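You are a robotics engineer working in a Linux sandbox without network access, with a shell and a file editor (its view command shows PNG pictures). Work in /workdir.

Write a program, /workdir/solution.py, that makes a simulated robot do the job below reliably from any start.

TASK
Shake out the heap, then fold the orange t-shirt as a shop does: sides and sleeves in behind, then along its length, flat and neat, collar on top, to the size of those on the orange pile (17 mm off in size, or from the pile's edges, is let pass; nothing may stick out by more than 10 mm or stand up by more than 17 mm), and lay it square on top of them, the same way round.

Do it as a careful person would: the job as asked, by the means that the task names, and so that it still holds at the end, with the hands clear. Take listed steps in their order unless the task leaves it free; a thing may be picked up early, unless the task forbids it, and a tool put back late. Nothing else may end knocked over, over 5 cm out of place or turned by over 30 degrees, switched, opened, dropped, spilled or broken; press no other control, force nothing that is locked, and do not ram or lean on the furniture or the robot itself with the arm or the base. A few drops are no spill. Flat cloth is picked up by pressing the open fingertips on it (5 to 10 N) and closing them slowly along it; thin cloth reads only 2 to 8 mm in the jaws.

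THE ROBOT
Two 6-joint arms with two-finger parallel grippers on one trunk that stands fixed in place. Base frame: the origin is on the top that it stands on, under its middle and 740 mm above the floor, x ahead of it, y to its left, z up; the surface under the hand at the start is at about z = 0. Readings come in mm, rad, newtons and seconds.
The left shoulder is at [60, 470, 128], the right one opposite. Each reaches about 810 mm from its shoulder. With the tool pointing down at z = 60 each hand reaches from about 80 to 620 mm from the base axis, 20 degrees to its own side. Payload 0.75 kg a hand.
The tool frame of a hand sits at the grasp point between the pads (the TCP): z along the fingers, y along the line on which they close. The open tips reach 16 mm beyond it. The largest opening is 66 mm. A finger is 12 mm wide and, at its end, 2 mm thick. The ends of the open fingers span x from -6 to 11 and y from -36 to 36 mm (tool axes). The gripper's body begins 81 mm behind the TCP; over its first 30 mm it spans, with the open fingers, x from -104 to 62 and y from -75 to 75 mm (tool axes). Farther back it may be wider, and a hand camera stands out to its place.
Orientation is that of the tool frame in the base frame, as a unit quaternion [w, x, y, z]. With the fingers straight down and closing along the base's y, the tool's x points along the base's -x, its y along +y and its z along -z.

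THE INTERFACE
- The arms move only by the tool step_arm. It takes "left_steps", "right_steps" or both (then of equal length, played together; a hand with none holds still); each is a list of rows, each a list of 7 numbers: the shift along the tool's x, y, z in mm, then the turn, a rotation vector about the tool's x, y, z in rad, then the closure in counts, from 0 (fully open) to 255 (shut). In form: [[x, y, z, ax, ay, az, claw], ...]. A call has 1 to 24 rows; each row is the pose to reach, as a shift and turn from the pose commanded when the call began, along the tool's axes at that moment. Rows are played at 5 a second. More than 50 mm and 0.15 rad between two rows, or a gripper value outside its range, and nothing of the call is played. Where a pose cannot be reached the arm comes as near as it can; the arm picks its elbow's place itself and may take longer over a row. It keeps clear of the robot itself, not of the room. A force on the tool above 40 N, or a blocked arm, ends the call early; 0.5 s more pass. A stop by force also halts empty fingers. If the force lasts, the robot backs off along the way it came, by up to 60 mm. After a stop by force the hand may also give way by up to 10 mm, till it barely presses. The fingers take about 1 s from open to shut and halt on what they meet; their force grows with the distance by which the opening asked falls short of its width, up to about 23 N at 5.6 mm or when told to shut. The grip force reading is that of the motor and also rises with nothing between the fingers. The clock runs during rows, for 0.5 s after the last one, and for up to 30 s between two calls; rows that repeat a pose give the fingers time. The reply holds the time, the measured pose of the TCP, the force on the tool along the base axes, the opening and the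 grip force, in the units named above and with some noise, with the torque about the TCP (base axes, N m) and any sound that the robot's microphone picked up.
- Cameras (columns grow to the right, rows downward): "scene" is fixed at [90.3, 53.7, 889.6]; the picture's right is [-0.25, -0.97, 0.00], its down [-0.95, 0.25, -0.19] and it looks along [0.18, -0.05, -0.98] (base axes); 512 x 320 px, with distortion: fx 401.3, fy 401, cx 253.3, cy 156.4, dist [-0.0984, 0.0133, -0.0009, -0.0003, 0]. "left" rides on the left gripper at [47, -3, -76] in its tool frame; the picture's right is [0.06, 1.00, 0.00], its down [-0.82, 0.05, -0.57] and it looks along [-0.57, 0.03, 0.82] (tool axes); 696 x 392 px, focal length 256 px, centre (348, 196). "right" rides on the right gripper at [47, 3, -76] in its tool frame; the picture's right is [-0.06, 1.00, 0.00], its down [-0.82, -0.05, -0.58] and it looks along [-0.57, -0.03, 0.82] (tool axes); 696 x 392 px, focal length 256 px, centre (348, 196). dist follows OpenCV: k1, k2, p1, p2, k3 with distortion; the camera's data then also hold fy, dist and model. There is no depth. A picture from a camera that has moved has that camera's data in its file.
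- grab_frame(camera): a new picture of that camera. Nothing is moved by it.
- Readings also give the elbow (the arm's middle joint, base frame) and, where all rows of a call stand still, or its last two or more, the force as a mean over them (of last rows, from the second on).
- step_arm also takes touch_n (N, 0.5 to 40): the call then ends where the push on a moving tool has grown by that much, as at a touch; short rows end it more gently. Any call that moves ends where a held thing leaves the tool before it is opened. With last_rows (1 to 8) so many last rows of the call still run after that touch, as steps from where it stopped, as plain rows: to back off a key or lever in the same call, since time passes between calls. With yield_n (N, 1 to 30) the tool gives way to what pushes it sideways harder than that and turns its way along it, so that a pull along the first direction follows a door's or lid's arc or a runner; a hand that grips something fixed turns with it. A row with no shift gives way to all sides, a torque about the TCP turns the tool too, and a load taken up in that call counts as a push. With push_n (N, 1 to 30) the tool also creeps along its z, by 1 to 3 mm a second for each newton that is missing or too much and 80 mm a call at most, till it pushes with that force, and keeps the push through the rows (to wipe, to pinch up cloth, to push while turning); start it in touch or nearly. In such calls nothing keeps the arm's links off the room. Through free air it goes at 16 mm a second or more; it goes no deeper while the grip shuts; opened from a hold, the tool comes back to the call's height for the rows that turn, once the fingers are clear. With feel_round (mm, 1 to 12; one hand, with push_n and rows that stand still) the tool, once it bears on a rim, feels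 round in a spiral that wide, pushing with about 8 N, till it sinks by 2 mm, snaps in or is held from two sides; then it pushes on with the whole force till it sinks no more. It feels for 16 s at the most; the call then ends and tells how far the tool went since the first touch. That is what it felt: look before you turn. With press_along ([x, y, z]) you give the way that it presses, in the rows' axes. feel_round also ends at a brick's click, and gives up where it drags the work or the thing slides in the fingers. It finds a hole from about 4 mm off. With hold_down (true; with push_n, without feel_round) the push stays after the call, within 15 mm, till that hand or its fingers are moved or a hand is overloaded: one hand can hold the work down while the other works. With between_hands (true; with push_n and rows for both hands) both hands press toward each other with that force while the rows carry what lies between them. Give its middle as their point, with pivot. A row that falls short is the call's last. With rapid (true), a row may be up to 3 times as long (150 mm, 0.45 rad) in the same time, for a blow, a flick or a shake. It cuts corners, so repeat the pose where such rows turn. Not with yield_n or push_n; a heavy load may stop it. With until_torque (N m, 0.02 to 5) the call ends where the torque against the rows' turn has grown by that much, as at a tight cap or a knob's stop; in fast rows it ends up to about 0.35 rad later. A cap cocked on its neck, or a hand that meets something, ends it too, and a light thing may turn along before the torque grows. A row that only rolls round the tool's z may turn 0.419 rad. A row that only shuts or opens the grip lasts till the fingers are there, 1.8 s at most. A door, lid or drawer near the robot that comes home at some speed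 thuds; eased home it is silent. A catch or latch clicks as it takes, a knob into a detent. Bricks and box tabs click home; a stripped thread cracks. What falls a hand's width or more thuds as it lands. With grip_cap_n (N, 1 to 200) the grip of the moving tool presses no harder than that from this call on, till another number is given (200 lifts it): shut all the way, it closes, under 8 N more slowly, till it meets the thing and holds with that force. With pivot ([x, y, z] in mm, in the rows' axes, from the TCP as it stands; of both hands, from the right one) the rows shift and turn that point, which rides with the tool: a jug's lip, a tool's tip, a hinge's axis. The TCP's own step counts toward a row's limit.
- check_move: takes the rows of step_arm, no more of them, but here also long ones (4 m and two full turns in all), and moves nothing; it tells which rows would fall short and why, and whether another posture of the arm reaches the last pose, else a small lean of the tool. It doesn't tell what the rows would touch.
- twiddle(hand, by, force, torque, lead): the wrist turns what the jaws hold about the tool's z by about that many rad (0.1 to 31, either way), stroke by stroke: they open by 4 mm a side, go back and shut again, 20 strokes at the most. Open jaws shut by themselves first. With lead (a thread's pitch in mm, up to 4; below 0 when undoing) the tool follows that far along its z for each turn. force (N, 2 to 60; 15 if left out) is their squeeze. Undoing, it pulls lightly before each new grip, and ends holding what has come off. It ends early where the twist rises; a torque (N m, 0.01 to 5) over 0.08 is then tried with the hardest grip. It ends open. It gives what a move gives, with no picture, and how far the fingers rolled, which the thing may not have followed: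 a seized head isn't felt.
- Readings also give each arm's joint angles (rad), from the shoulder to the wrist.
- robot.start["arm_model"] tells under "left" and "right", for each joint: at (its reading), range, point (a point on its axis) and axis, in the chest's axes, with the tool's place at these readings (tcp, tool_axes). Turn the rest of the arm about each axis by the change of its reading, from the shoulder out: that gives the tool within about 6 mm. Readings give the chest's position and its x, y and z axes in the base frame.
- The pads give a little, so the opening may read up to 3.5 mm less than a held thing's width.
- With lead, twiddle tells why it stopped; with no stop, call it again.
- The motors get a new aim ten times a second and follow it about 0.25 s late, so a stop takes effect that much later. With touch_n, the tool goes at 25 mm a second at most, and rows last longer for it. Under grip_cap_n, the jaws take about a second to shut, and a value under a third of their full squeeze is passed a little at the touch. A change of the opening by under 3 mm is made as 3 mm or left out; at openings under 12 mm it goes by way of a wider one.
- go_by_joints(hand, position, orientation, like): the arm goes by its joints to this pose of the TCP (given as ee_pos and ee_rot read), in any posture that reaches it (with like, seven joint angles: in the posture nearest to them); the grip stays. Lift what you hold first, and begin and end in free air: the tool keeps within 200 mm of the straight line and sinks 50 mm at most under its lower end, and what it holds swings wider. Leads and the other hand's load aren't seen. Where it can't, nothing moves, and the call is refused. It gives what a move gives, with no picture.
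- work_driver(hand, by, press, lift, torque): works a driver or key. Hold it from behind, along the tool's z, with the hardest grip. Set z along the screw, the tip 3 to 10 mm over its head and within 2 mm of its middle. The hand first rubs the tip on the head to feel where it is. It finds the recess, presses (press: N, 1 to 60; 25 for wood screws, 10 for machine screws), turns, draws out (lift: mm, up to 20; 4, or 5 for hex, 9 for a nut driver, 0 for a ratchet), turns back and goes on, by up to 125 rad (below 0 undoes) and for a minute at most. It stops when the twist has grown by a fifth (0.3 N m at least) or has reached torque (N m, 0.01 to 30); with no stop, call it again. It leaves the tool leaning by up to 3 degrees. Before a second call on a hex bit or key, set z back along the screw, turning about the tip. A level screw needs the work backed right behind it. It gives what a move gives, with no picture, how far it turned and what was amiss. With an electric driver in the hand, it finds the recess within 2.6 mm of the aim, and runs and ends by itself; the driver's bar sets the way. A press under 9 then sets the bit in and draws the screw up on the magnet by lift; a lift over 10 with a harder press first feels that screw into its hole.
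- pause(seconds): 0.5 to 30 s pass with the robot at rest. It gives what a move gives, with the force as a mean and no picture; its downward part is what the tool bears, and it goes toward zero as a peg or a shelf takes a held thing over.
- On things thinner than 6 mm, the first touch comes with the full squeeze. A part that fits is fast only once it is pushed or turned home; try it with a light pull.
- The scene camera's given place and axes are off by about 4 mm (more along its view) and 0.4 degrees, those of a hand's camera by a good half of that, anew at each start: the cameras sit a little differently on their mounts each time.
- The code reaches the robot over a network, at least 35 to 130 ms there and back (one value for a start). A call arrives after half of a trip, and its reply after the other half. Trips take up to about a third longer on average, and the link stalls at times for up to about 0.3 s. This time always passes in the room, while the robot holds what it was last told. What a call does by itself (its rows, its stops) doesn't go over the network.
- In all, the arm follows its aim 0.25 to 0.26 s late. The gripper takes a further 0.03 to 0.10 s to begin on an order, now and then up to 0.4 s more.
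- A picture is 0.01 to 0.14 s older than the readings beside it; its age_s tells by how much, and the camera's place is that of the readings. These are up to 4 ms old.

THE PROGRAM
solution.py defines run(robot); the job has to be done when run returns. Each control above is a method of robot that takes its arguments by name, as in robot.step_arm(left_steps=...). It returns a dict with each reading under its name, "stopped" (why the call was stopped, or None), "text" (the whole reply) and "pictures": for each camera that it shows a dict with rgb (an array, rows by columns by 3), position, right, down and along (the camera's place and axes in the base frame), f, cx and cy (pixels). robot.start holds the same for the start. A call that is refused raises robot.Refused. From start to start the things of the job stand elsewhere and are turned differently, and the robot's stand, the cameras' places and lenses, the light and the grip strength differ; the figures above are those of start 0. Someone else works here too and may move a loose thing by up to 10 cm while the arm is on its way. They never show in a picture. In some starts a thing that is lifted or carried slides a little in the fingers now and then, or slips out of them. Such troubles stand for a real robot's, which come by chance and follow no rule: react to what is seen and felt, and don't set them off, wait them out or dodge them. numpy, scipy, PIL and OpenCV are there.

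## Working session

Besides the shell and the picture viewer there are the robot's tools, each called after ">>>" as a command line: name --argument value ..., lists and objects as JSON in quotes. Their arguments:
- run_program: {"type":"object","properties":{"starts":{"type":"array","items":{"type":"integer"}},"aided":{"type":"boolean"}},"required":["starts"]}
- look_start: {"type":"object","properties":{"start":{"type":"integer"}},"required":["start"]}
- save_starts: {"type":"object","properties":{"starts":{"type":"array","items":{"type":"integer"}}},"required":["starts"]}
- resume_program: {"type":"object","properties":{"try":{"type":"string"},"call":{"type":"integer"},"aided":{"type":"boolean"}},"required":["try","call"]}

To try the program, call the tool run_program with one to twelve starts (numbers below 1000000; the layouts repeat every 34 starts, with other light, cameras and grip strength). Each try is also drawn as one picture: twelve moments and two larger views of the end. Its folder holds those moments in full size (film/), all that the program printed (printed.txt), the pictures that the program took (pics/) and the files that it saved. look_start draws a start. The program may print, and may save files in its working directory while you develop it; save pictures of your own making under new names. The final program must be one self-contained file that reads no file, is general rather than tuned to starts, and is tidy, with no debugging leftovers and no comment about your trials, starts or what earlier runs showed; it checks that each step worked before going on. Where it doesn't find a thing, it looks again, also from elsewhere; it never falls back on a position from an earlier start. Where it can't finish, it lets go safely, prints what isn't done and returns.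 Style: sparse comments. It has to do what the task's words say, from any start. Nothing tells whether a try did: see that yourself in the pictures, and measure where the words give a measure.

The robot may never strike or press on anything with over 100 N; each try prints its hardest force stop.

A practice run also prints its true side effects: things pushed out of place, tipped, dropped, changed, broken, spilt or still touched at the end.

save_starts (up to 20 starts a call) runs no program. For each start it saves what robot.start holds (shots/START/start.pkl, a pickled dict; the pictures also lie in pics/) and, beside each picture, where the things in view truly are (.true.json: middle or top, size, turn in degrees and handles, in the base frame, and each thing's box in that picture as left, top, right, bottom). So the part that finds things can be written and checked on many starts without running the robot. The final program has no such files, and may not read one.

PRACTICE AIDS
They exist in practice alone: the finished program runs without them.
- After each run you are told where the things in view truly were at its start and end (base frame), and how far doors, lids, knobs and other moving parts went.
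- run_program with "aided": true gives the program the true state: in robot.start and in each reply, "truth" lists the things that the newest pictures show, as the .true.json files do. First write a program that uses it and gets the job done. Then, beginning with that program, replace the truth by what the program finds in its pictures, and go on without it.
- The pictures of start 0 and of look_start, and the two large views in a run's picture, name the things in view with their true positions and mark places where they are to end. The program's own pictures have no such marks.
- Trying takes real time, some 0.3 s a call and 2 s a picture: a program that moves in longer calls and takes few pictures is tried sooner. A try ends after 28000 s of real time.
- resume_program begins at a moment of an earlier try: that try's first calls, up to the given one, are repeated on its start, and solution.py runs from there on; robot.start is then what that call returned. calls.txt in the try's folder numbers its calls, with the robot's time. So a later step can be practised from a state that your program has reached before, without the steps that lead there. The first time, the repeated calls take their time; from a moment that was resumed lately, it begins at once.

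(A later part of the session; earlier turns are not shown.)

View /workdir/view/a.png

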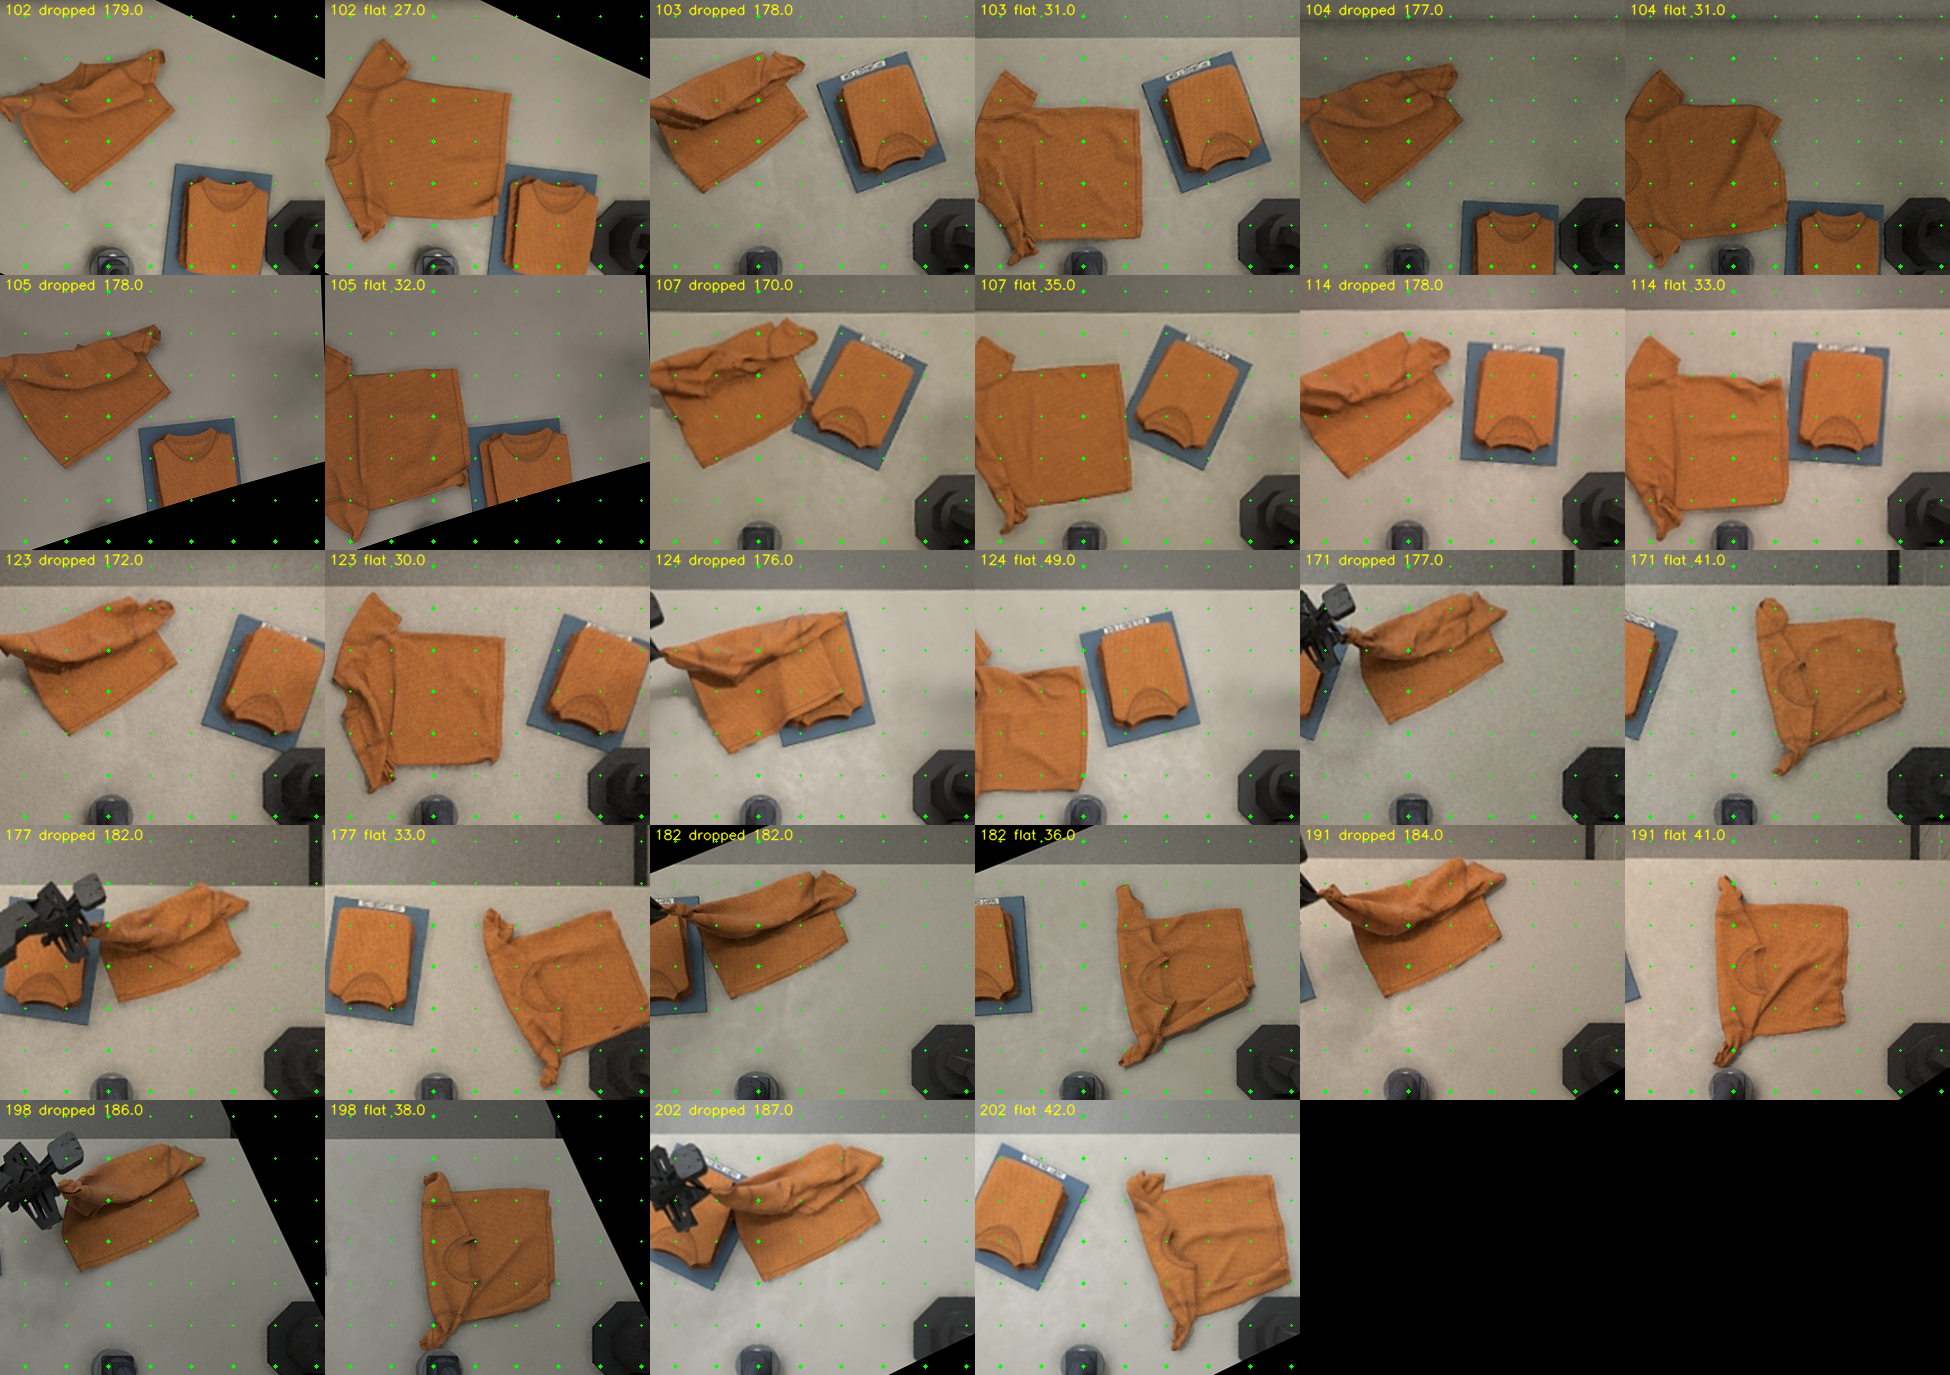

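```bash
cd /workdir && sed -n 124,175p src/g_batch2/f_job.py
```

```text
    def shake_out(self):
        """Lifts the heap by its farthest ends, shakes it and lays it down; the left hand keeps its end."""
        view, outline = self.look(8)
        tag("heap")  # DEBUG
        ends, sites = sorted(farthest_ends(outline), key=lambda p: -p[1]), {}
        for h, p, q in zip(HANDS, ends, ends[::-1]):
            middle = corner(view, p)
            inward = unit(unit(middle - p) + unit(q - p))
            sites[h] = Site(middle - 18 * inward, inward, pitch=0.3, depth=18, skew=0.7)
        self.grab(view, sites, 70)
        F = self.shaken_at

        def pair(centre, apart, z):
            return {h: self.aim(h, xyz(centre + SIDE[h] * apart / 2 * F.u, z), tool(F.yaw - 1.5 * SIDE[h], 0.6)) for h in HANDS}

        middle, top = np.mean(ends, 0), F.at(34, 103)
        forward = np.clip(200 - middle[0], 0, 150) * X
        self.move({h: self.aim(h, self.cmd[h].tip + xyz(forward, 60), self.cmd[h].R) for h in HANDS},
                  pair((middle + forward + top) / 2, max(300, norm(ends[0] - ends[1])), 260), pair(top, 400, 400), pair(top, 460, 410))
        self.shake((0, 0, -70), (0, 0, 0), (0, 0, -70))
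        self.move(*[pair(F.at(0, t), 460, z) for t, z in ((-15, 350), (-5, 315), (136, 216), (248, 160))])
        self.holding.discard("right")
        self.move({"right": self.cmd["right"].but(grip=OPEN, by=xyz(-3 * F.u, 3))})

    def spread(self):
        """Takes the hem's corner under the held cuff, shakes the shirt between the two and lays it out flat."""
        view, outline = self.look(hands=("right",))
        tag("dropped")  # DEBUG
        s, t = self.shaken_at.of(outline)
        tip = outline[np.argmax(0.5 * s - t)]
        n = turned(unit(corner(view, tip, 60) - tip), math.pi / 4)
        hem, out = seen(view.edge(tip - 45 * left_of(n) + 30 * n, -n, 30, 70), "the hem")
        side = seen(view.rim(hem - 14 * out, -left_of(out), 90), "the hem's corner")
        self.grab(view, {"right": Site(side + 14 * out + 16 * left_of(out), -out, 1)}, 40)
        F = self.spread_at

        def hang(s, hem, cuff, lean=0.0, pitch=0.3, apart=312):
            span = math.sqrt(apart**2 - norm(vec(*hem) - cuff) ** 2)
            return {"right": self.aim("right", xyz(F.at(s, hem[0]), hem[1]), swung(edge_tool(F.yaw + math.pi / 2, 1, 0.5 + pitch), F.v, lean)),
                    "left": self.aim("left", xyz(F.at(s + span, cuff[0]), cuff[1]), swung(tool(F.yaw - math.pi / 2, pitch), F.v, lean))}

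        self.move(hang(0, (-60, 220), (60, 260), apart=295), hang(-45, (20, 505), (20, 419), pitch=0.5))
        self.shake(*[xyz(k * 50 * F.v, -10) for k in (-1, 1, -1, 1)], *[(0, 0, z) for z in (0, -90, 0, -90)])
        far, tilt = self.farthest_out(F, 270, 0, 305), 0.3
        z, rise = 425 + 150 * tilt, 312 * math.sin(0.27 - tilt)
        self.move(hang(0, (far, z), (far, z + rise), 0.5), *[
            hang(0, (far - (far + 143) * k**0.85, (z - 20) * (1 - k) + 14), (far - (far + 235) * k**0.85, (z - 20 + rise) * (1 - k) + 14),
                 0.5 * (1 - k), 0.3 * (1 - k), 312 - 8 * k) for k in np.linspace(0.1, 1, 7)])
        self.release({"right": -F.u, "left": unit(F.u - 0.5 * F.v)}, 26)

    def flat_shirt(self, guess):
        """Looks at the shirt laid out. Gives its map, outline, a frame on its far side and the collar's far point."""
```

```bash
cd /workdir; ls; ls g tools src runs | head -150; wc -l g/*.py
```

```text
g
pics
runs
shots
solution.py
src
start0
tools
view
g:
a_core.py
b_see.py
c_find.py
d_plan.py
e_hands.py
f_job.py
z_debug.py
z_variants.txt

runs:
002_start1
004_start0
005_start0
005_start12
005_start3
006_start0
006_start11
006_start16
006_start17
006_start2
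006_start26
006_start3
006_start9
007_start22
007_start7
008_start15
008_start32
009_start7
011_start128
011_start162
011_start196
011_start230
011_start264
011_start298
011_start332
011_start366
011_start400
011_start434
011_start60
011_start94
012_start128
012_start162
012_start196
012_start230
012_start264
012_start298
012_start332
012_start366
012_start400
012_start434
012_start60
012_start94
013_start128
013_start162
013_start196
013_start230
013_start264
013_start298
013_start332
013_start366
013_start400
013_start434
013_start60
013_start94
014_start26
016_start35
016_start36
016_start37
016_start38
016_start39
016_start41
016_start45
016_start46
016_start58
016_start64
016_start67
016_start68
017_start46
018_start68
020_start102
020_start103
020_start104
020_start105
020_start107
020_start110
020_start113
020_start114
020_start119
020_start123
020_start124
020_start126
022_start170
022_start171
022_start172
022_start173
022_start174
022_start177
022_start180
022_start182
022_start191
022_start195
022_start198
022_start202
024_start204
024_start205
024_start206
024_start208
024_start209
024_start211
024_start212
024_start214
024_start216
024_start221
024_start229
024_start232

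src:
base.py
base6.py
dbg.py
exp1.py
exp2.py
exp3.py
exp4.py
exp5.py
exp6.py
exp7.py
g_batch1
g_batch2
g_batch3
g_batch4
general1.py
grip.py
grip6.py
ids.py
moves.py
moves6.py
probe1.py
vision.py

tools:
after.py
balls.py
brief.py
build.py
ed.py
endv.py
fake.py
fake2.py
  220 g/a_core.py
  159 g/b_see.py
  127 g/c_find.py
  146 g/d_plan.py
  161 g/e_hands.py
  501 g/f_job.py
   70 g/z_debug.py
 1384 total
```

```bash
cd /workdir; cat g/f_job.py
```

```text
def line_sites(hem, seam, u):
    return {"right": Site(hem, u, pitch=0.1, width=50, skew=0.2), "left": Site(seam, -u, pitch=0.1, width=50, skew=0.2)}


def flap_sites(hem, cuff, v):
    return {"right": Site(hem, -v, 1), "left": Site(cuff, -v, -1)}


def shoulder_sites(hands, points, u):
    """The grips at the far and the near shoulder, for the hands in that order."""
    return {h: Site(p, -u, SIDE[h], 0.4 if hands == HANDS else -0.3, width=VAR["width"], lean=0.12) for h, p in zip(hands, points)}


def corner_sites(F, far, width=WIDTH):
    """The grips at the two ends of the last fold: the left hand's, on the side `far`, at the fold; the right hand's at the side."""
    a, inset = VAR["angle"], VAR["corner"]
    inward = math.cos(a) * F.u + math.sin(a) * far * F.v
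    return {"left": Site(F.at(0, far * (width / 2 - inset)), F.u, -far, 0.25, width=VAR["bite"], lean=0.3),
            "right": Site(F.at(inset, far * (inset - width / 2)) - inset / max(math.cos(a), math.sin(a)) * inward, inward, far, 0.45, width=VAR["bite"], lean=0.3)}


def carrying(sites, z, step, most):
    """The ways to hold the hands, at height z, that have gripped at these sites."""
    return {h: leanings(xyz(s.edge + 20 * s.inward, z), edge_tool(angle_of(s.inward), s.facing, s.lean, s.pitch), step, most)
            for h, s in sites.items()}


def route(F, goal, via=None, lead=None, n=60):
    """The frames by which a folded shirt, towed by its fold, gets from F to the goal; its axle runs along a Bezier curve."""
    start, end = F.at(AXLE, 0), goal.at(AXLE, 0)
    span = norm(end - start)[..., None]
    lead = span / 4 if lead is None else lead
    points = np.stack(np.broadcast_arrays(start, start - np.minimum(span / 4, 50) * F.u, (start + end) / 2 + (0 if via is None else via), end + lead * goal.u, end))
    t = np.linspace(0, 1, n + 1)[:, None]

    def bezier(P):
        k = np.arange(len(P))
        return np.tensordot([math.comb(k[-1], i) for i in k] * t**k * (1 - t) ** k[::-1], P, 1)

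    return Frame(bezier(points), angle_of(bezier(np.diff(points, axis=0))) + math.pi / 2).moved(-AXLE)


def spaced(path):
    """The frames of a route, some 25 mm of the hand's way apart."""
    way = np.cumsum(norm(np.diff(path.origin, axis=0)))
    picks = np.searchsorted(way, np.linspace(0, way[-1], 2 + int(way[-1] / 25))[1:] - 1e-6) + 1
    return [Frame(path.origin[k], path.yaw[k]) for k in picks]


class Job(Hands):
    """The steps of the task. Left and right are swapped if need be, so that the pile always lies to the left."""

    def overhead(self, h, point):
        """A picture from the hand's camera, held over a point with the fingers swung out of its view."""
        yaw, pitch, z = (a.ravel() for a in np.meshgrid(np.arange(-2.4, 1.3, 0.3), (-0.8, -0.6, -0.4), (380, 420, 460)))
        R, out = tool(yaw * SIDE[h], pitch), point - SHOULDER[h][:2]
        point = point - unit(out) * max(norm(out) - 500, 0)
        tips = np.column_stack([np.tile(point, (len(z), 1)), z]) - R @ EYE
        P = self.room.best({h: (tips, R, 40 * (pitch + 0.8) + 0.1 * (460 - z) + 4 * abs(yaw + 0.9))}, via=())[h].but(grip=OPEN)
        self.travel({h: P}, {h: P, "n": 2})
        return Picture(self.picture(h))

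    def survey(self):
        self.park()
        pictures = [Picture(self.picture("scene"))]
        pile = spot_pile(pictures)
        for x, h in itertools.product((120, 330), HANDS):
            if not pile:
                pictures.append(self.overhead(h, vec(x, 230 * SIDE[h])))
                self.park()
                pile = spot_pile(pictures)
        if seen(pile, "the pile").origin[1] < 0:
            self.mirror()
            pile = Frame(pile.origin * (1, -1), -pile.yaw)
        self.scene = Picture(self.picture("scene"))
        self.room.limit, self.room.wall = find_limit(self.scene) or find_limit(self.overhead("right", vec(420, -150))) or (560, True)
        self.find_pile(pile)
        log("room", self.room.limit, self.room.wall, "mirrored", self.flip[1] < 0)  # DEBUG

    def find_pile(self, guess):
        """Finds the pile from above with a hand's camera and, where it shows, in the scene camera's picture."""
        self.park()
        above = self.overhead("left", guess.origin)
        pile = seen(spot_pile([above]), "the pile")
        if self.room.pile:
            pile = fit_pile(above, Frame(pile.origin, guess.yaw + wrap(4 * (pile.yaw - guess.yaw)) / 4))[0]
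        else:
            pile = toward_collar(above, fit_pile(above, pile)[0])
        self.room.pile, self.from_above = pile, (guess.origin, pile)
        self.park()
        fitted, share = fit_pile(Picture(self.picture("scene")), pile)
        if share > 0.5 and norm(fitted.origin - pile.origin) < 60:
            self.room.pile = fitted
        log("pile hand", pile.origin.round(), round(pile.yaw, 3), "scene", fitted.origin.round(), round(fitted.yaw, 3), round(share, 2))  # DEBUG

    def cost(self, F, cloth, *pairs, weight=1.0):
        """How badly the frames F suit cloth at these (s, t) and these pairs of ways, given in their axes."""
        room, total = self.room, 0
        for s, t in cloth:
            P = F.at(s, t)
            total += 0.5 * (15 - room.free(P)).clip(0) + 0.5 * (12 - room.off_board(P)).clip(0)
            total += 15 * (1 - np.mean([self.scene.at(P + by, 0, "seen") for by in (30 * X, -30 * X, 30 * Y, -30 * Y)], 0))
        for pair in pairs:
            ways = {h: w.ways(3, 5) if isinstance(w, Site) else w for h, w in pair.items()}
            total += weight * room.strain(ways, F, via=()).min((-1, -2))
        return total

    def plan(self):
        """Chooses where the shirt is laid down after each of its three hangs."""
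        def across(lean, *tips):
            return {h: leanings(vec(*tip), swung(tool(-SIDE[h] * math.pi / 2, 0.3), X, lean)) for h, tip in zip(HANDS, tips)}

        far_half = [HEM, CUFF, SEAM, COLLAR, ARMPIT, NAPE, (CUFF + SEAM) / 2, (SEAM + COLLAR) / 2, vec(280, 0)]
        line = line_sites(vec(91, 0), vec(91, 412), Y)
        self.shaken_at = self.room.place(lambda F: self.cost(
            F, [(105, 20), (160, 90), (40, 90), (0, -10), (230, 160)], across(0, (248, 230, 160), (248, -230, 160)),
            {"right": Site(vec(60, 95), heading(0.34), 1)}) + 0.15 * self.cost(F, [(-176, 140), (-200, 250)]), vec(215, -150), 0.35)
        self.spread_at = self.room.place(lambda F: self.cost(
            F, far_half + [(0, -154), (250, -175), (340, -190), (385, -150), (430, -58), (450, 91), (-40, -143)], line,
            across(0, (-160, 290, 14), (-140, 0, 14)), across(0, (-175, 330, 24), (-140, -30, 24))) + self.cost(
            F, [], across(0.9, (245, 300, 465), (245, 0, 470)), weight=0.2), vec(280, -340), 0.1)
        self.folded_at = self.room.place(lambda F: self.cost(
            F, far_half + [(s, -92) for s in (-30, 100, 330, 415, 450)] + [(450, 75), (450, 0)], flap_sites(vec(154, 17), CUFF[::-1], X),
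            across(0.4, (-92, 430, 12), (-92, -15, 12))) + self.cost(
            F, [], across(0.6, (245, 400, 350), (245, 15, 350)), line, weight=0.2) + self.third_costs(F, (190, 260)).min((0, 1)),
            vec(270, -350), 0.1)

    def third_costs(self, F, drags):
        """How badly a strip at F suits the third fold, by the order of the hands and by how far it is first drawn along."""
        def held(sites, s, z):
            return {h: leanings(vec(site.edge[0], s, z), edge_tool(-math.pi / 2, site.facing, 0, site.pitch), 0.3, 0.9) for h, site in sites.items()}

        costs = []
        for hands in (HANDS, HANDS[::-1]):
            sites = shoulder_sites(hands, (vec(75, 423), vec(-75, 423)), Y)
            grips = self.cost(F, [], sites)
            costs.append([grips + 0.02 * drag + self.cost(F.moved(drag), [(190, t) for t in (-92, 0, 92)] + [(215, 0)], held(sites, -30, 20))
                          + self.cost(F.moved(drag), [], held(sites, 280, 200), weight=0.5) for drag in drags])
        return np.array(costs)

    def look(self, z=4.0, hands=HANDS):
        """The map and outline of the shirt; a hand's camera adds what the scene camera cannot show."""
        self.park(hands)
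        view = Map([Picture(self.picture("scene"))], z, self.room.pile)
        outline = view.outline(vec(280, -80), 480)
        for h in hands[::-1]:
            if outline is None:
                hidden = vec(330, 150 * SIDE[h])[None]
            else:
                hidden = outline[~np.all([view.shows(outline + 9 * d) for d in (X, Y, -X, -Y)], 0)]
            if outline is None or (len(hidden) > 25 and len(hands) == 2):
                point = hidden[len(hidden) // 2]
                h = "left" if point[1] > 0 else "right"
                log("    hidden", point.round())  # DEBUG
                view.add(self.overhead(h, np.minimum(point, (self.room.limit - 110, 999))), point)
                outline = view.outline(vec(280, -80), 480)
        return view, seen(outline, "the shirt")

    def farthest_out(self, F, t, *stations):
        """The hands' distance from the frame's axis, cut down to what their reach and the table's end allow."""
        end = min(self.room.limit + (-35 if self.room.wall else 25), 630)
        while t > 150 and any(F.at(s, t)[0] > end or norm(xyz(F.at(s, t), z) - SHOULDER[h]) > 790 for h, (s, z) in zip(HANDS, stations)):
            t -= 5
        return t

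    def shake_out(self):
        """Lifts the heap by its farthest ends, shakes it and lays it down; the left hand keeps its end."""
        view, outline = self.look(8)
        tag("heap")  # DEBUG
        ends, sites = sorted(farthest_ends(outline), key=lambda p: -p[1]), {}
        for h, p, q in zip(HANDS, ends, ends[::-1]):
            middle = corner(view, p)
            inward = unit(unit(middle - p) + unit(q - p))
            sites[h] = Site(middle - 18 * inward, inward, pitch=0.3, depth=18, skew=0.7)
        self.grab(view, sites, 70)
        F = self.shaken_at

        def pair(centre, apart, z):
            return {h: self.aim(h, xyz(centre + SIDE[h] * apart / 2 * F.u, z), tool(F.yaw - 1.5 * SIDE[h], 0.6)) for h in HANDS}

        middle, top = np.mean(ends, 0), F.at(34, 103)
        forward = np.clip(200 - middle[0], 0, 150) * X
        self.move({h: self.aim(h, self.cmd[h].tip + xyz(forward, 60), self.cmd[h].R) for h in HANDS},
                  pair((middle + forward + top) / 2, max(300, norm(ends[0] - ends[1])), 260), pair(top, 400, 400), pair(top, 460, 410))
        self.shake((0, 0, -70), (0, 0, 0), (0, 0, -70))
        self.move(*[pair(F.at(0, t), 460, z) for t, z in ((-15, 350), (-5, 315), (136, 216), (248, 160))])
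        self.holding.discard("right")
        self.move({"right": self.cmd["right"].but(grip=OPEN, by=xyz(-3 * F.u, 3))})

    def take_hem(self):
        """Takes the hem's corner that has come to lie under the held cuff."""
        view, outline = self.look(hands=("right",))
        tag("dropped")  # DEBUG
        s, t = self.shaken_at.of(outline)
        tip = outline[np.argmax(0.5 * s - t)]
        n = turned(unit(corner(view, tip, 60) - tip), math.pi / 4)
        hem, out = seen(view.edge(tip - 45 * left_of(n) + 30 * n, -n, 30, 70), "the hem")
        side = seen(view.rim(hem - 14 * out, -left_of(out), 90), "the hem's corner")
        self.grab(view, {"right": Site(side + 14 * out + 16 * left_of(out), -out, 1)}, 40)

    def take_far_side(self, view, outline, F):
        """Takes a shirt that lies badly spread by its far cuff and the far corner of its hem."""
        cuff = outline[np.argmax(F.of(outline)[1])]
        cuff = seen(view.rim(cuff - 10 * F.u - 40 * F.v, F.v, 60), "the cuff")
        side = seen(view.rim(F.at(40, 90), F.v, 110), "the shirt's side")
        hem = seen(view.rim(side - 18 * F.v, -F.u, 110), "the hem")
        self.grab(view, {"left": Site(cuff, -F.v, -1), "right": Site(hem, F.u, 1)}, 40)

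    def spread(self):
        """Shakes the shirt, held by a cuff and the hem's corner under it, and lays it out flat."""
        F = self.spread_at

        def hang(s, hem, cuff, lean=0.0, pitch=0.3, apart=312):
            span = math.sqrt(apart**2 - norm(vec(*hem) - cuff) ** 2)
            return {"right": self.aim("right", xyz(F.at(s, hem[0]), hem[1]), swung(edge_tool(F.yaw + math.pi / 2, 1, 0.5 + pitch), F.v, lean)),
                    "left": self.aim("left", xyz(F.at(s + span, cuff[0]), cuff[1]), swung(tool(F.yaw - math.pi / 2, pitch), F.v, lean))}

        self.move(hang(0, (0, 260), (60, 220), apart=295), hang(20, (-15, 520), (-15, VAR["tilt"]), pitch=0.5))
        self.shake(*[xyz(k * 50 * F.v, -10) for k in (-1, 1, -1, 1)], *[(0, 0, z) for z in (0, -90, 0, -90)])
        far = self.farthest_out(F, 245, (305, 460), (0, 470))
        hem = (0, 470), (0.11, 350), (0.35, 255), (0.62, 165), (0.86, 90), (0.95, 14)
        cuff = (0, 461), (0.27, 400), (0.53, 325), (0.79, 240), (1, 150), (1, 14)
        self.move(*[hang(0, (far - a * (far + 160), y), (far - b * (far + 160), z), 0.5 * (1 - k), 0.3 * (1 - k), 312 - 17 * k**2)
                    for k, (a, y), (b, z) in zip(np.linspace(0, 1, 6), hem, cuff)])
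        self.release({"right": -F.u, "left": unit(F.u - 0.5 * F.v)}, 26)

    def flat_shirt(self, guess):
        """Looks at the shirt laid out. Gives its map, outline, frame, the collar's far point and how well the far half fits."""
        view, outline = self.look()
        F, fit = fit_shirt(view, guess)
        tag("flat")  # DEBUG
        log("fit", round(fit, 2), F.origin.round(), round(F.yaw, 2))  # DEBUG
        if fit < 0.4:
            raise Failed("the shirt does not lie spread out")
        return view, outline, F, collar_point(outline, F, 52), fit

    def fold_line(self, view, outline, F, collar):
        """The ends of the line of the first fold, at the hem and on the shoulder."""
        side, out = seen(view.edge(F.at(90, 100), F.v, 65, 110), "the shirt's side")
        hem = seen(view.rim(side - 58 * out, -left_of(out), 160), "the hem")
        shoulder = outline[F.of(outline)[1] > F.of(collar)[1] + 15]
        return hem, shoulder[np.argmin(abs(norm(shoulder - collar) - VAR["seam"]))]

    def turn_over(self, view, hem, seam):
        """Lifts the shirt by the line of the first fold and lays it on its other face, the side and sleeve on top."""
        self.grab(view, line_sites(hem, seam, unit(seam - hem)), 40)
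        F, apart = self.folded_at, self.stretch(415)

        def line(s, t, z, lean):
            return {h: self.aim(h, xyz(F.at(s + apart * (h == "left"), t), z), swung(tool(F.yaw - SIDE[h] * math.pi / 2, 0.3), F.v, lean))
                    for h in HANDS}

        self.move(line(-10, 60, 410, 0))
        self.shake((0, 0, -70), (0, 0, 0), (0, 0, -70))
        far = self.farthest_out(F, VAR["far"], (400, 360), (0, 360))
        self.move(line(15, far, 385, 0.3), line(15, far - 8, 345, 0.3),
                  *[line(15, far - 8 - (far + 69) * k**0.85, 325 * (1 - k) + 26, 0.3 + 0.2 * k) for k in np.linspace(0.1, 1, 6)])
        self.settle({h: xyz(self.cmd[h].tip[:2] - 15 * F.v, 9) for h in HANDS})
        self.release({h: SIDE[h] * F.u for h in HANDS}, 34)

    def first_fold(self):
        """Turns the shirt over until it lies face down with its near side folded in."""
        for attempt in range(3):
            view, outline, F, collar, fit = self.flat_shirt(self.spread_at)
            if fit > 0.75 and F.of(collar)[0] > 405:
                break
            log("respread", round(F.of(collar)[0]))  # DEBUG
            if attempt == 2:
                raise Failed("the shirt does not come to lie flat")
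            self.take_far_side(view, outline, F)
            self.spread()
        face_up = neckline(view, collar, F) > 0.02
        log("neckline", round(neckline(view, collar, F), 4))  # DEBUG
        for _ in range(4):
            hem, seam = self.fold_line(view, outline, F, collar)
            log("line", np.round([F.of(p) for p in (hem, seam, collar)]).tolist(), "length", round(norm(hem - seam)))  # DEBUG
            self.turn_over(view, hem, seam)
            view, outline, F, collar, fit = self.flat_shirt(self.folded_at)
            # The sleeve folded in may hide the neckline, so what showed before the turn counts as well.
            face_up = not face_up or neckline(view, collar, F) > 0.025
            log("neckline", round(neckline(view, collar, F), 4))  # DEBUG
            if not face_up:
                return view, outline
        raise Failed("the shirt does not come to lie face down")

    def second_fold(self, view, outline):
        """Folds the far side and sleeve in. Gives a frame on the middle line of the strip."""
        near, out = seen(view.edge(self.folded_at.at(205, -30), -self.folded_at.v, 160, 130), "the first fold")
        F = Frame(near, angle_of(-out))
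        cuff = outline[np.argmax(F.of(outline)[1])]
        hem = seen(view.edge(F.at(-100, 190), -F.u, 30, 170), "the hem")
        side = seen(view.edge(hem[0] + 60 * F.u, F.v, 45, 130), "the shirt's side")
        cuff = seen(view.rim(cuff - VAR["cuff"] * F.u - 60 * F.v, F.v, 80), "the cuff")
        sites = flap_sites(meet(hem, side) + 17 * F.u, cuff - 2 * F.v, F.v)
        log("hem corner", np.round(F.of(sites["right"].edge)), "cuff", np.round(F.of(cuff)))  # DEBUG
        grips, starts, ends = self.grab(view, sites, 25), {}, {}
        for h, flat, taken_up, down in (("right", 242, 26, 0), ("left", 328 - 0.78 * VAR["cuff"], *VAR["sleeve"])):
            # Cloth that lies in a pleat is drawn out first.
            (edge, depth), t = grips[h], F.of(sites[h].edge)[1]
            pleat = max(flat - t, 0)
            starts[h] = edge + (pleat - depth) * F.v
            ends[h] = edge - (2 * (t - WIDTH) + pleat - taken_up) * F.v - down * F.u

        def arc(h, a):
            z = 16 + 10 * a / math.pi + VAR["loft"] * (norm(ends[h] - starts[h]) / 2 - 10) * math.sin(a)
            tip = xyz(starts[h] + (ends[h] - starts[h]) * (1 - math.cos(a)) / 2, z)
            tip[0] = min(tip[0], self.room.limit - 45 if self.room.wall else 999)
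            return self.aim(h, tip, edge_tool(F.yaw + math.pi, -SIDE[h], 0.15 - VAR["flip"] * a / math.pi, 0.1))

        self.move(*[{h: arc(h, a) for h in HANDS} for a in np.linspace(0.06, 0.93, 8) * math.pi])
        self.settle({"right": xyz(ends["right"], 12), "left": xyz(ends["left"], 22)})
        snap(self, "flap")  # DEBUG
        self.release({h: -F.v for h in HANDS}, 32, 30)
        return Frame(F.at(0, WIDTH / 2), F.yaw)

    def measure(self, F, half, z):
        """Looks at the folded shirt round F. Gives its map, a frame in the middle of the end away from the collar, its length and width."""
        view, outline = self.look(z)
        far, near = (seen(view.edge(F.origin, k * F.v, half, 150), "a side of the shirt") for k in (1, -1))
        middle = (far[0] + near[0]) / 2, unit(far[1] - near[1])
        end = seen(view.edge(middle[0], -left_of(middle[1]), 60, 300), "the end of the shirt")
        F = Frame(meet(end, middle), angle_of(middle[1]))
        return view, F, F.of(outline)[0].max(), (far[0] - near[0]) @ F.v

    def corners(self, view, F, s, way, inset):
        """The points, `inset` from the far and the near side, of the end that lies the given way from `s`."""
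        sides = (seen(view.edge(F.at(s, 0), k * F.v, 25, 150), "a side of the shirt")[0] - k * inset * F.v for k in (1, -1))
        return [seen(view.rim(p, way * F.u, 110), "a corner of the shirt") for p in sides]

    def third_fold(self, F):
        """Draws the strip along by its shoulders and folds them over onto the hem. Gives a frame in the middle, u toward the collar."""
        view, F, length, width = self.measure(F, 150, 7)
        tag("strip")  # DEBUG
        drags = np.arange(130, 311, 20)
        costs = self.third_costs(Frame(F.origin[None], vec(F.yaw)), drags)[..., 0]
        order, k = np.unravel_index(costs.argmin(), costs.shape)
        log("strip", round(length), round(width), "order", order, "drag", drags[k], "cost", round(costs.min()))  # DEBUG
        sites = shoulder_sites(HANDS[::1 - 2 * order], self.corners(view, F, length - 65, 1, VAR["inset"]), F.u)
        held = {h: F.of(edge - depth * F.u - self.offset[h]) for h, (edge, depth) in self.grab(view, sites).items()}
        grip = np.mean([s for s, _ in held.values()])
        log("held", np.round(list(held.values())).tolist())  # DEBUG

        def shoulders(G, s, z, over=0.0, lean=0.2):
            return {h: self.aim(h, xyz(G.at(s + (m - grip) * (1 - 2 * over), t + VAR["apart"] * np.sign(t)) + self.offset[h], z),
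                                edge_tool(G.yaw - math.pi / 2, sites[h].facing, lean, sites[h].pitch)) for h, (m, t) in held.items()}

        ahead = grip - 110 + drags[k]
        self.move(shoulders(F, max(ahead - 70, grip - 30), 120), shoulders(F, ahead, 200))
        G = follow(view, Map([Picture(self.picture("scene"))], 7), *(F.moved(s, 0, math.pi) for s in (0, drags[k]))).moved(0, 0, -math.pi)
        tag("dragged")  # DEBUG
        log("moved", np.round(F.of(G.origin)), round(G.yaw - F.yaw, 3))  # DEBUG
        fold = length - LENGTH - VAR["roll"]
        flap = grip - fold - 41
        self.move(shoulders(G, fold + 60, 190, lean=0.1), *[
            shoulders(G, fold - flap * math.sin(a) ** VAR["arc"], 28 + (flap - 10) * math.cos(a) ** VAR["arc"], math.sin(a), -VAR["tuck"] * math.sin(a))
            for a in (0, 0.35, 0.65, 0.9, 1.15, 1.4)])
        self.settle({h: P.tip for h, P in shoulders(G, fold - flap, 20, 1).items()})
        snap(self, "folded")  # DEBUG
        self.release({h: -G.u for h in HANDS}, VAR["open"], 36)
        return G.moved(fold - LENGTH / 2, 0, math.pi)

    def place(self, length):
        """The frame of a folded shirt that lies square on the pile."""
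        return Frame(self.room.pile.at(0, 5 - length / 2), self.room.pile.yaw - math.pi / 2)

    def last_stop(self, home, far):
        """The frame nearest to `home` to which the right hand can go along; best on the line by which the left hand tows alone."""
        d, slant = (a.ravel() for a in np.meshgrid(np.arange(0, 170, 10.0), (0.66, 0.33, 0)))
        stops = home.moved(d * np.cos(slant), -far * d * np.sin(slant))
        tips, R, _ = stops.ways(carrying(corner_sites(Frame((0, 0), 0), far), PILE_TOP + 22, 0.1, 0.9)["right"])
        k = np.argmin(d * (1.66 - slant) + 4 * short_of(self.room.margin("right", tips, R).max(-1), 6))
        log("last stop", d[k], slant[k])  # DEBUG
        return Frame(stops.origin[k], home.yaw)

    def plan_tow(self, F, goal, far):
        """The frames by which the shirt is towed: a curve, then a straight run."""
        room, offsets = self.room, np.arange(-225, 226, 75)
        run, lead, x, y = (a.ravel() for a in np.meshgrid((70, 120, 170, 230), (30, 80, 140), offsets, offsets))
        via = np.column_stack([x, y])
        path = route(F, goal.moved(run), via, lead[:, None], 20)
        turn, step = wrap(np.diff(path.yaw, axis=0)), norm(np.diff(path.at(AXLE, 0), axis=0))
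        left = run + np.cumsum(step[::-1], 0)[::-1]
        cost = 0.02 * left[0] + (abs(turn) * (8 + 50 * np.exp(-left / 155)) + 300 * turn**2 / (step + 40 * abs(turn))).sum(0)
        sides = np.array([path.at(s, t) for s in (0, AXLE + 50) for t in (-95, 95)])
        askew = (room.off_board(sides[2:]) < 0).mean(0) * abs(wrap(path.yaw - goal.yaw))
        cost += 1.5 * (-room.free(sides, 75)).clip(0).max((0, 1)) + VAR["askew"] * askew.max(0)
        hands = carrying(corner_sites(Frame((0, 0), 0), far), VAR["high"], 0.4, 0.8)
        strain = room.strain(hands, Frame(path.origin[2::2], path.yaw[2::2]), ()).min((-1, -2))
        k = np.argmin(cost + strain.max(0) + strain.mean(0))
        log("tow run", run[k], "lead", lead[k], "via", via[k], "cost", round(cost[k]), "strain", round(strain.max(0)[k]))  # DEBUG
        JOB.append((F, goal, run[k], via[k], lead[k]))  # DEBUG
        return spaced(route(F, goal.moved(run[k]), via[k], lead[k])) + [goal.moved(s) for s in np.linspace(run[k], 0, 1 + run[k] // 25)[1:]]

    def sight(self, poses):
        """Holds the empty hands over these poses at the pile; gives by how much each one's camera sees the pile shifted."""
        pile, shifts = self.room.pile, {}
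        self.hover({h: P.but(grip=counts(44)) for h, P in poses.items()}, 24)
        for h, P in poses.items():
            shifts[h] = fit_pile(Picture(self.picture(h)), pile, P.tip[:2])[0].at(*pile.of(P.tip[:2])) - P.tip[:2]
            log("    sight", h, P.tip.round(), shifts[h].round())  # DEBUG
        self.rise(poses)
        return shifts

    def tow(self, F):
        """Takes the folded shirt by the two ends of its fold and draws it up onto the pile from the collar's end."""
        room = self.room
        self.find_pile(room.pile)
        room.top, home = PILE_TOP + 25, self.place(LENGTH)
        far = 1 if home.v[1] > 0 else -1
        stop = self.last_stop(home, far)
        shifts = self.sight({h: room.best({h: carrying(corner_sites(G, far), PILE_TOP + 20, 0.1, 0.9)[h]}, via=())[h] for h, G in zip(HANDS, (home, stop))})
        view, F, length, width = self.measure(F, 60, 15)
        tag("stack")  # DEBUG
        log("stack", round(length), round(width), F.origin.round(), round(F.yaw, 2))  # DEBUG
        home, stop = (G.moved((LENGTH - length) / 2) for G in (home, stop))
        frames = self.plan_tow(F, stop, far)
        sides = [F.of(seen(view.edge(F.at(45, 0), k * F.v, 20, 150), "a side of the shirt")[0])[1] for k in (1, -1)]
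        sites = corner_sites(F.moved(0, np.mean(sides)), far, sides[0] - sides[1])
        for site in sites.values():
            site.edge = seen(view.rim(site.edge + 25 * site.inward, -site.inward, 60), "a corner of the shirt")
        held = {h: (*F.of(edge + depth * sites[h].inward - self.offset[h]), spin("ZY", -F.yaw, 0) @ self.cmd[h].R)
                for h, (edge, depth) in self.grab(view, sites, 25).items()}
        log("held", np.round([held[h][:2] for h in HANDS]).tolist(), "sides", np.round(sides))  # DEBUG

        def poses(G, z, there=1.0, hands=HANDS):
            return {h: self.aim(h, xyz(G.at(s, t + VAR["taut"] * np.sign(t)) + there * shifts[h] + (1 - there) * self.offset[h], z),
                                spin("ZY", G.yaw, 0) @ R) for h, (s, t, R) in held.items() if h in hands}

        gone = np.cumsum([0] + [norm(a.origin - b.origin) for a, b in zip([F] + frames, frames)])
        to_go = gone[-1] - gone
        heights = np.minimum(45 + VAR["climb"] * gone, PILE_TOP + 30 + 0.3 * to_go + 0.0015 * to_go**2).clip(0, VAR["high"])
        legs = [poses(G, z, k / len(frames)) for k, (G, z) in enumerate(zip([F] + frames, heights))]
        for part in (legs[:-11], legs[-11:-5]):  # DEBUG
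            if part:  # DEBUG
                self.move(*part)  # DEBUG
                snap(self, "towing", "left")  # DEBUG
        legs = legs[-5:]  # DEBUG
        self.move(*legs)
        self.laid = True
        self.settle({h: P.tip for h, P in poses(stop, PILE_TOP + VAR["land"]).items()})
        snap(self, "landed", *HANDS)  # DEBUG
        self.release({"right": -spin("ZY", home.yaw - F.yaw, 0)[:2, :2] @ sites["right"].inward}, VAR["free"], 30)
        if norm(stop.origin - home.origin) > 1:
            self.move({**poses(home, PILE_TOP + 28, hands=["left"]), "n": 2 + int(norm(stop.origin - home.origin) / 20)})
            self.settle({"left": poses(home, PILE_TOP + VAR["land"])["left"].tip})
            snap(self, "alone", "left")  # DEBUG
        self.release({"left": -home.u}, VAR["free"], 30)

    def inspect(self):
        """Looks at the pile from above. Gives how far anything stands out over each of its four edges."""
        self.park()
        snap(self, "laid")  # DEBUG
        point, pile = self.from_above
        outline = seen(Map([self.overhead("left", point)], PILE_TOP + 12).outline(pile.origin, 380), "the pile")
        over = [((outline - pile.at(0, 5)) @ d).max() - size / 2 for d, size in zip((pile.u, pile.v, -pile.u, -pile.v), (*FOLDED[::-1],) * 2)]
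        log("over", np.round(over))  # DEBUG
        self.park()
        snap(self, "end")  # DEBUG
        return over

    def put_down(self):
        """Lowers whatever the hands hold, lets go of it and clears them away."""
        hands, self.holding = [h for h in self.holding if self.opening(h) >= 1.2], set()
        low = {h: self.aim(h, xyz(self.cmd[h].tip, min(self.cmd[h].tip[2], 95)), self.cmd[h].R) for h in hands}
        if low:
            self.go(self.room.apart(low))
        self.go({**{h: self.cmd[h].but(grip=OPEN) for h in HANDS}, "n": 3})
        self.rise(HANDS)
        with contextlib.suppress(Failed):
            self.park()


def run(robot):
    job = Job(robot)
    begin(robot, job)  # DEBUG
    try:
        job.survey()
        job.plan()
    except Failed as trouble:
        print(f"Nothing is done: {trouble}.")
        return
    for _ in range(VAR["rounds"]):
        try:
            job.shake_out()
            job.take_hem()
            job.spread()
            strip = job.second_fold(*job.first_fold())
            job.tow(job.third_fold(strip))
            job.inspect()
            return
        except (Failed, robot.Refused) as trouble:
            print(f"Trouble: {trouble}.")
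            log("TROUBLE", trouble)  # DEBUG
            job.put_down()
            if job.now["time"] > 100:  # DEBUG
                break  # DEBUG
            if job.laid:
                break
    print("Not done: the shirt does not lie neatly folded on the pile.")
```

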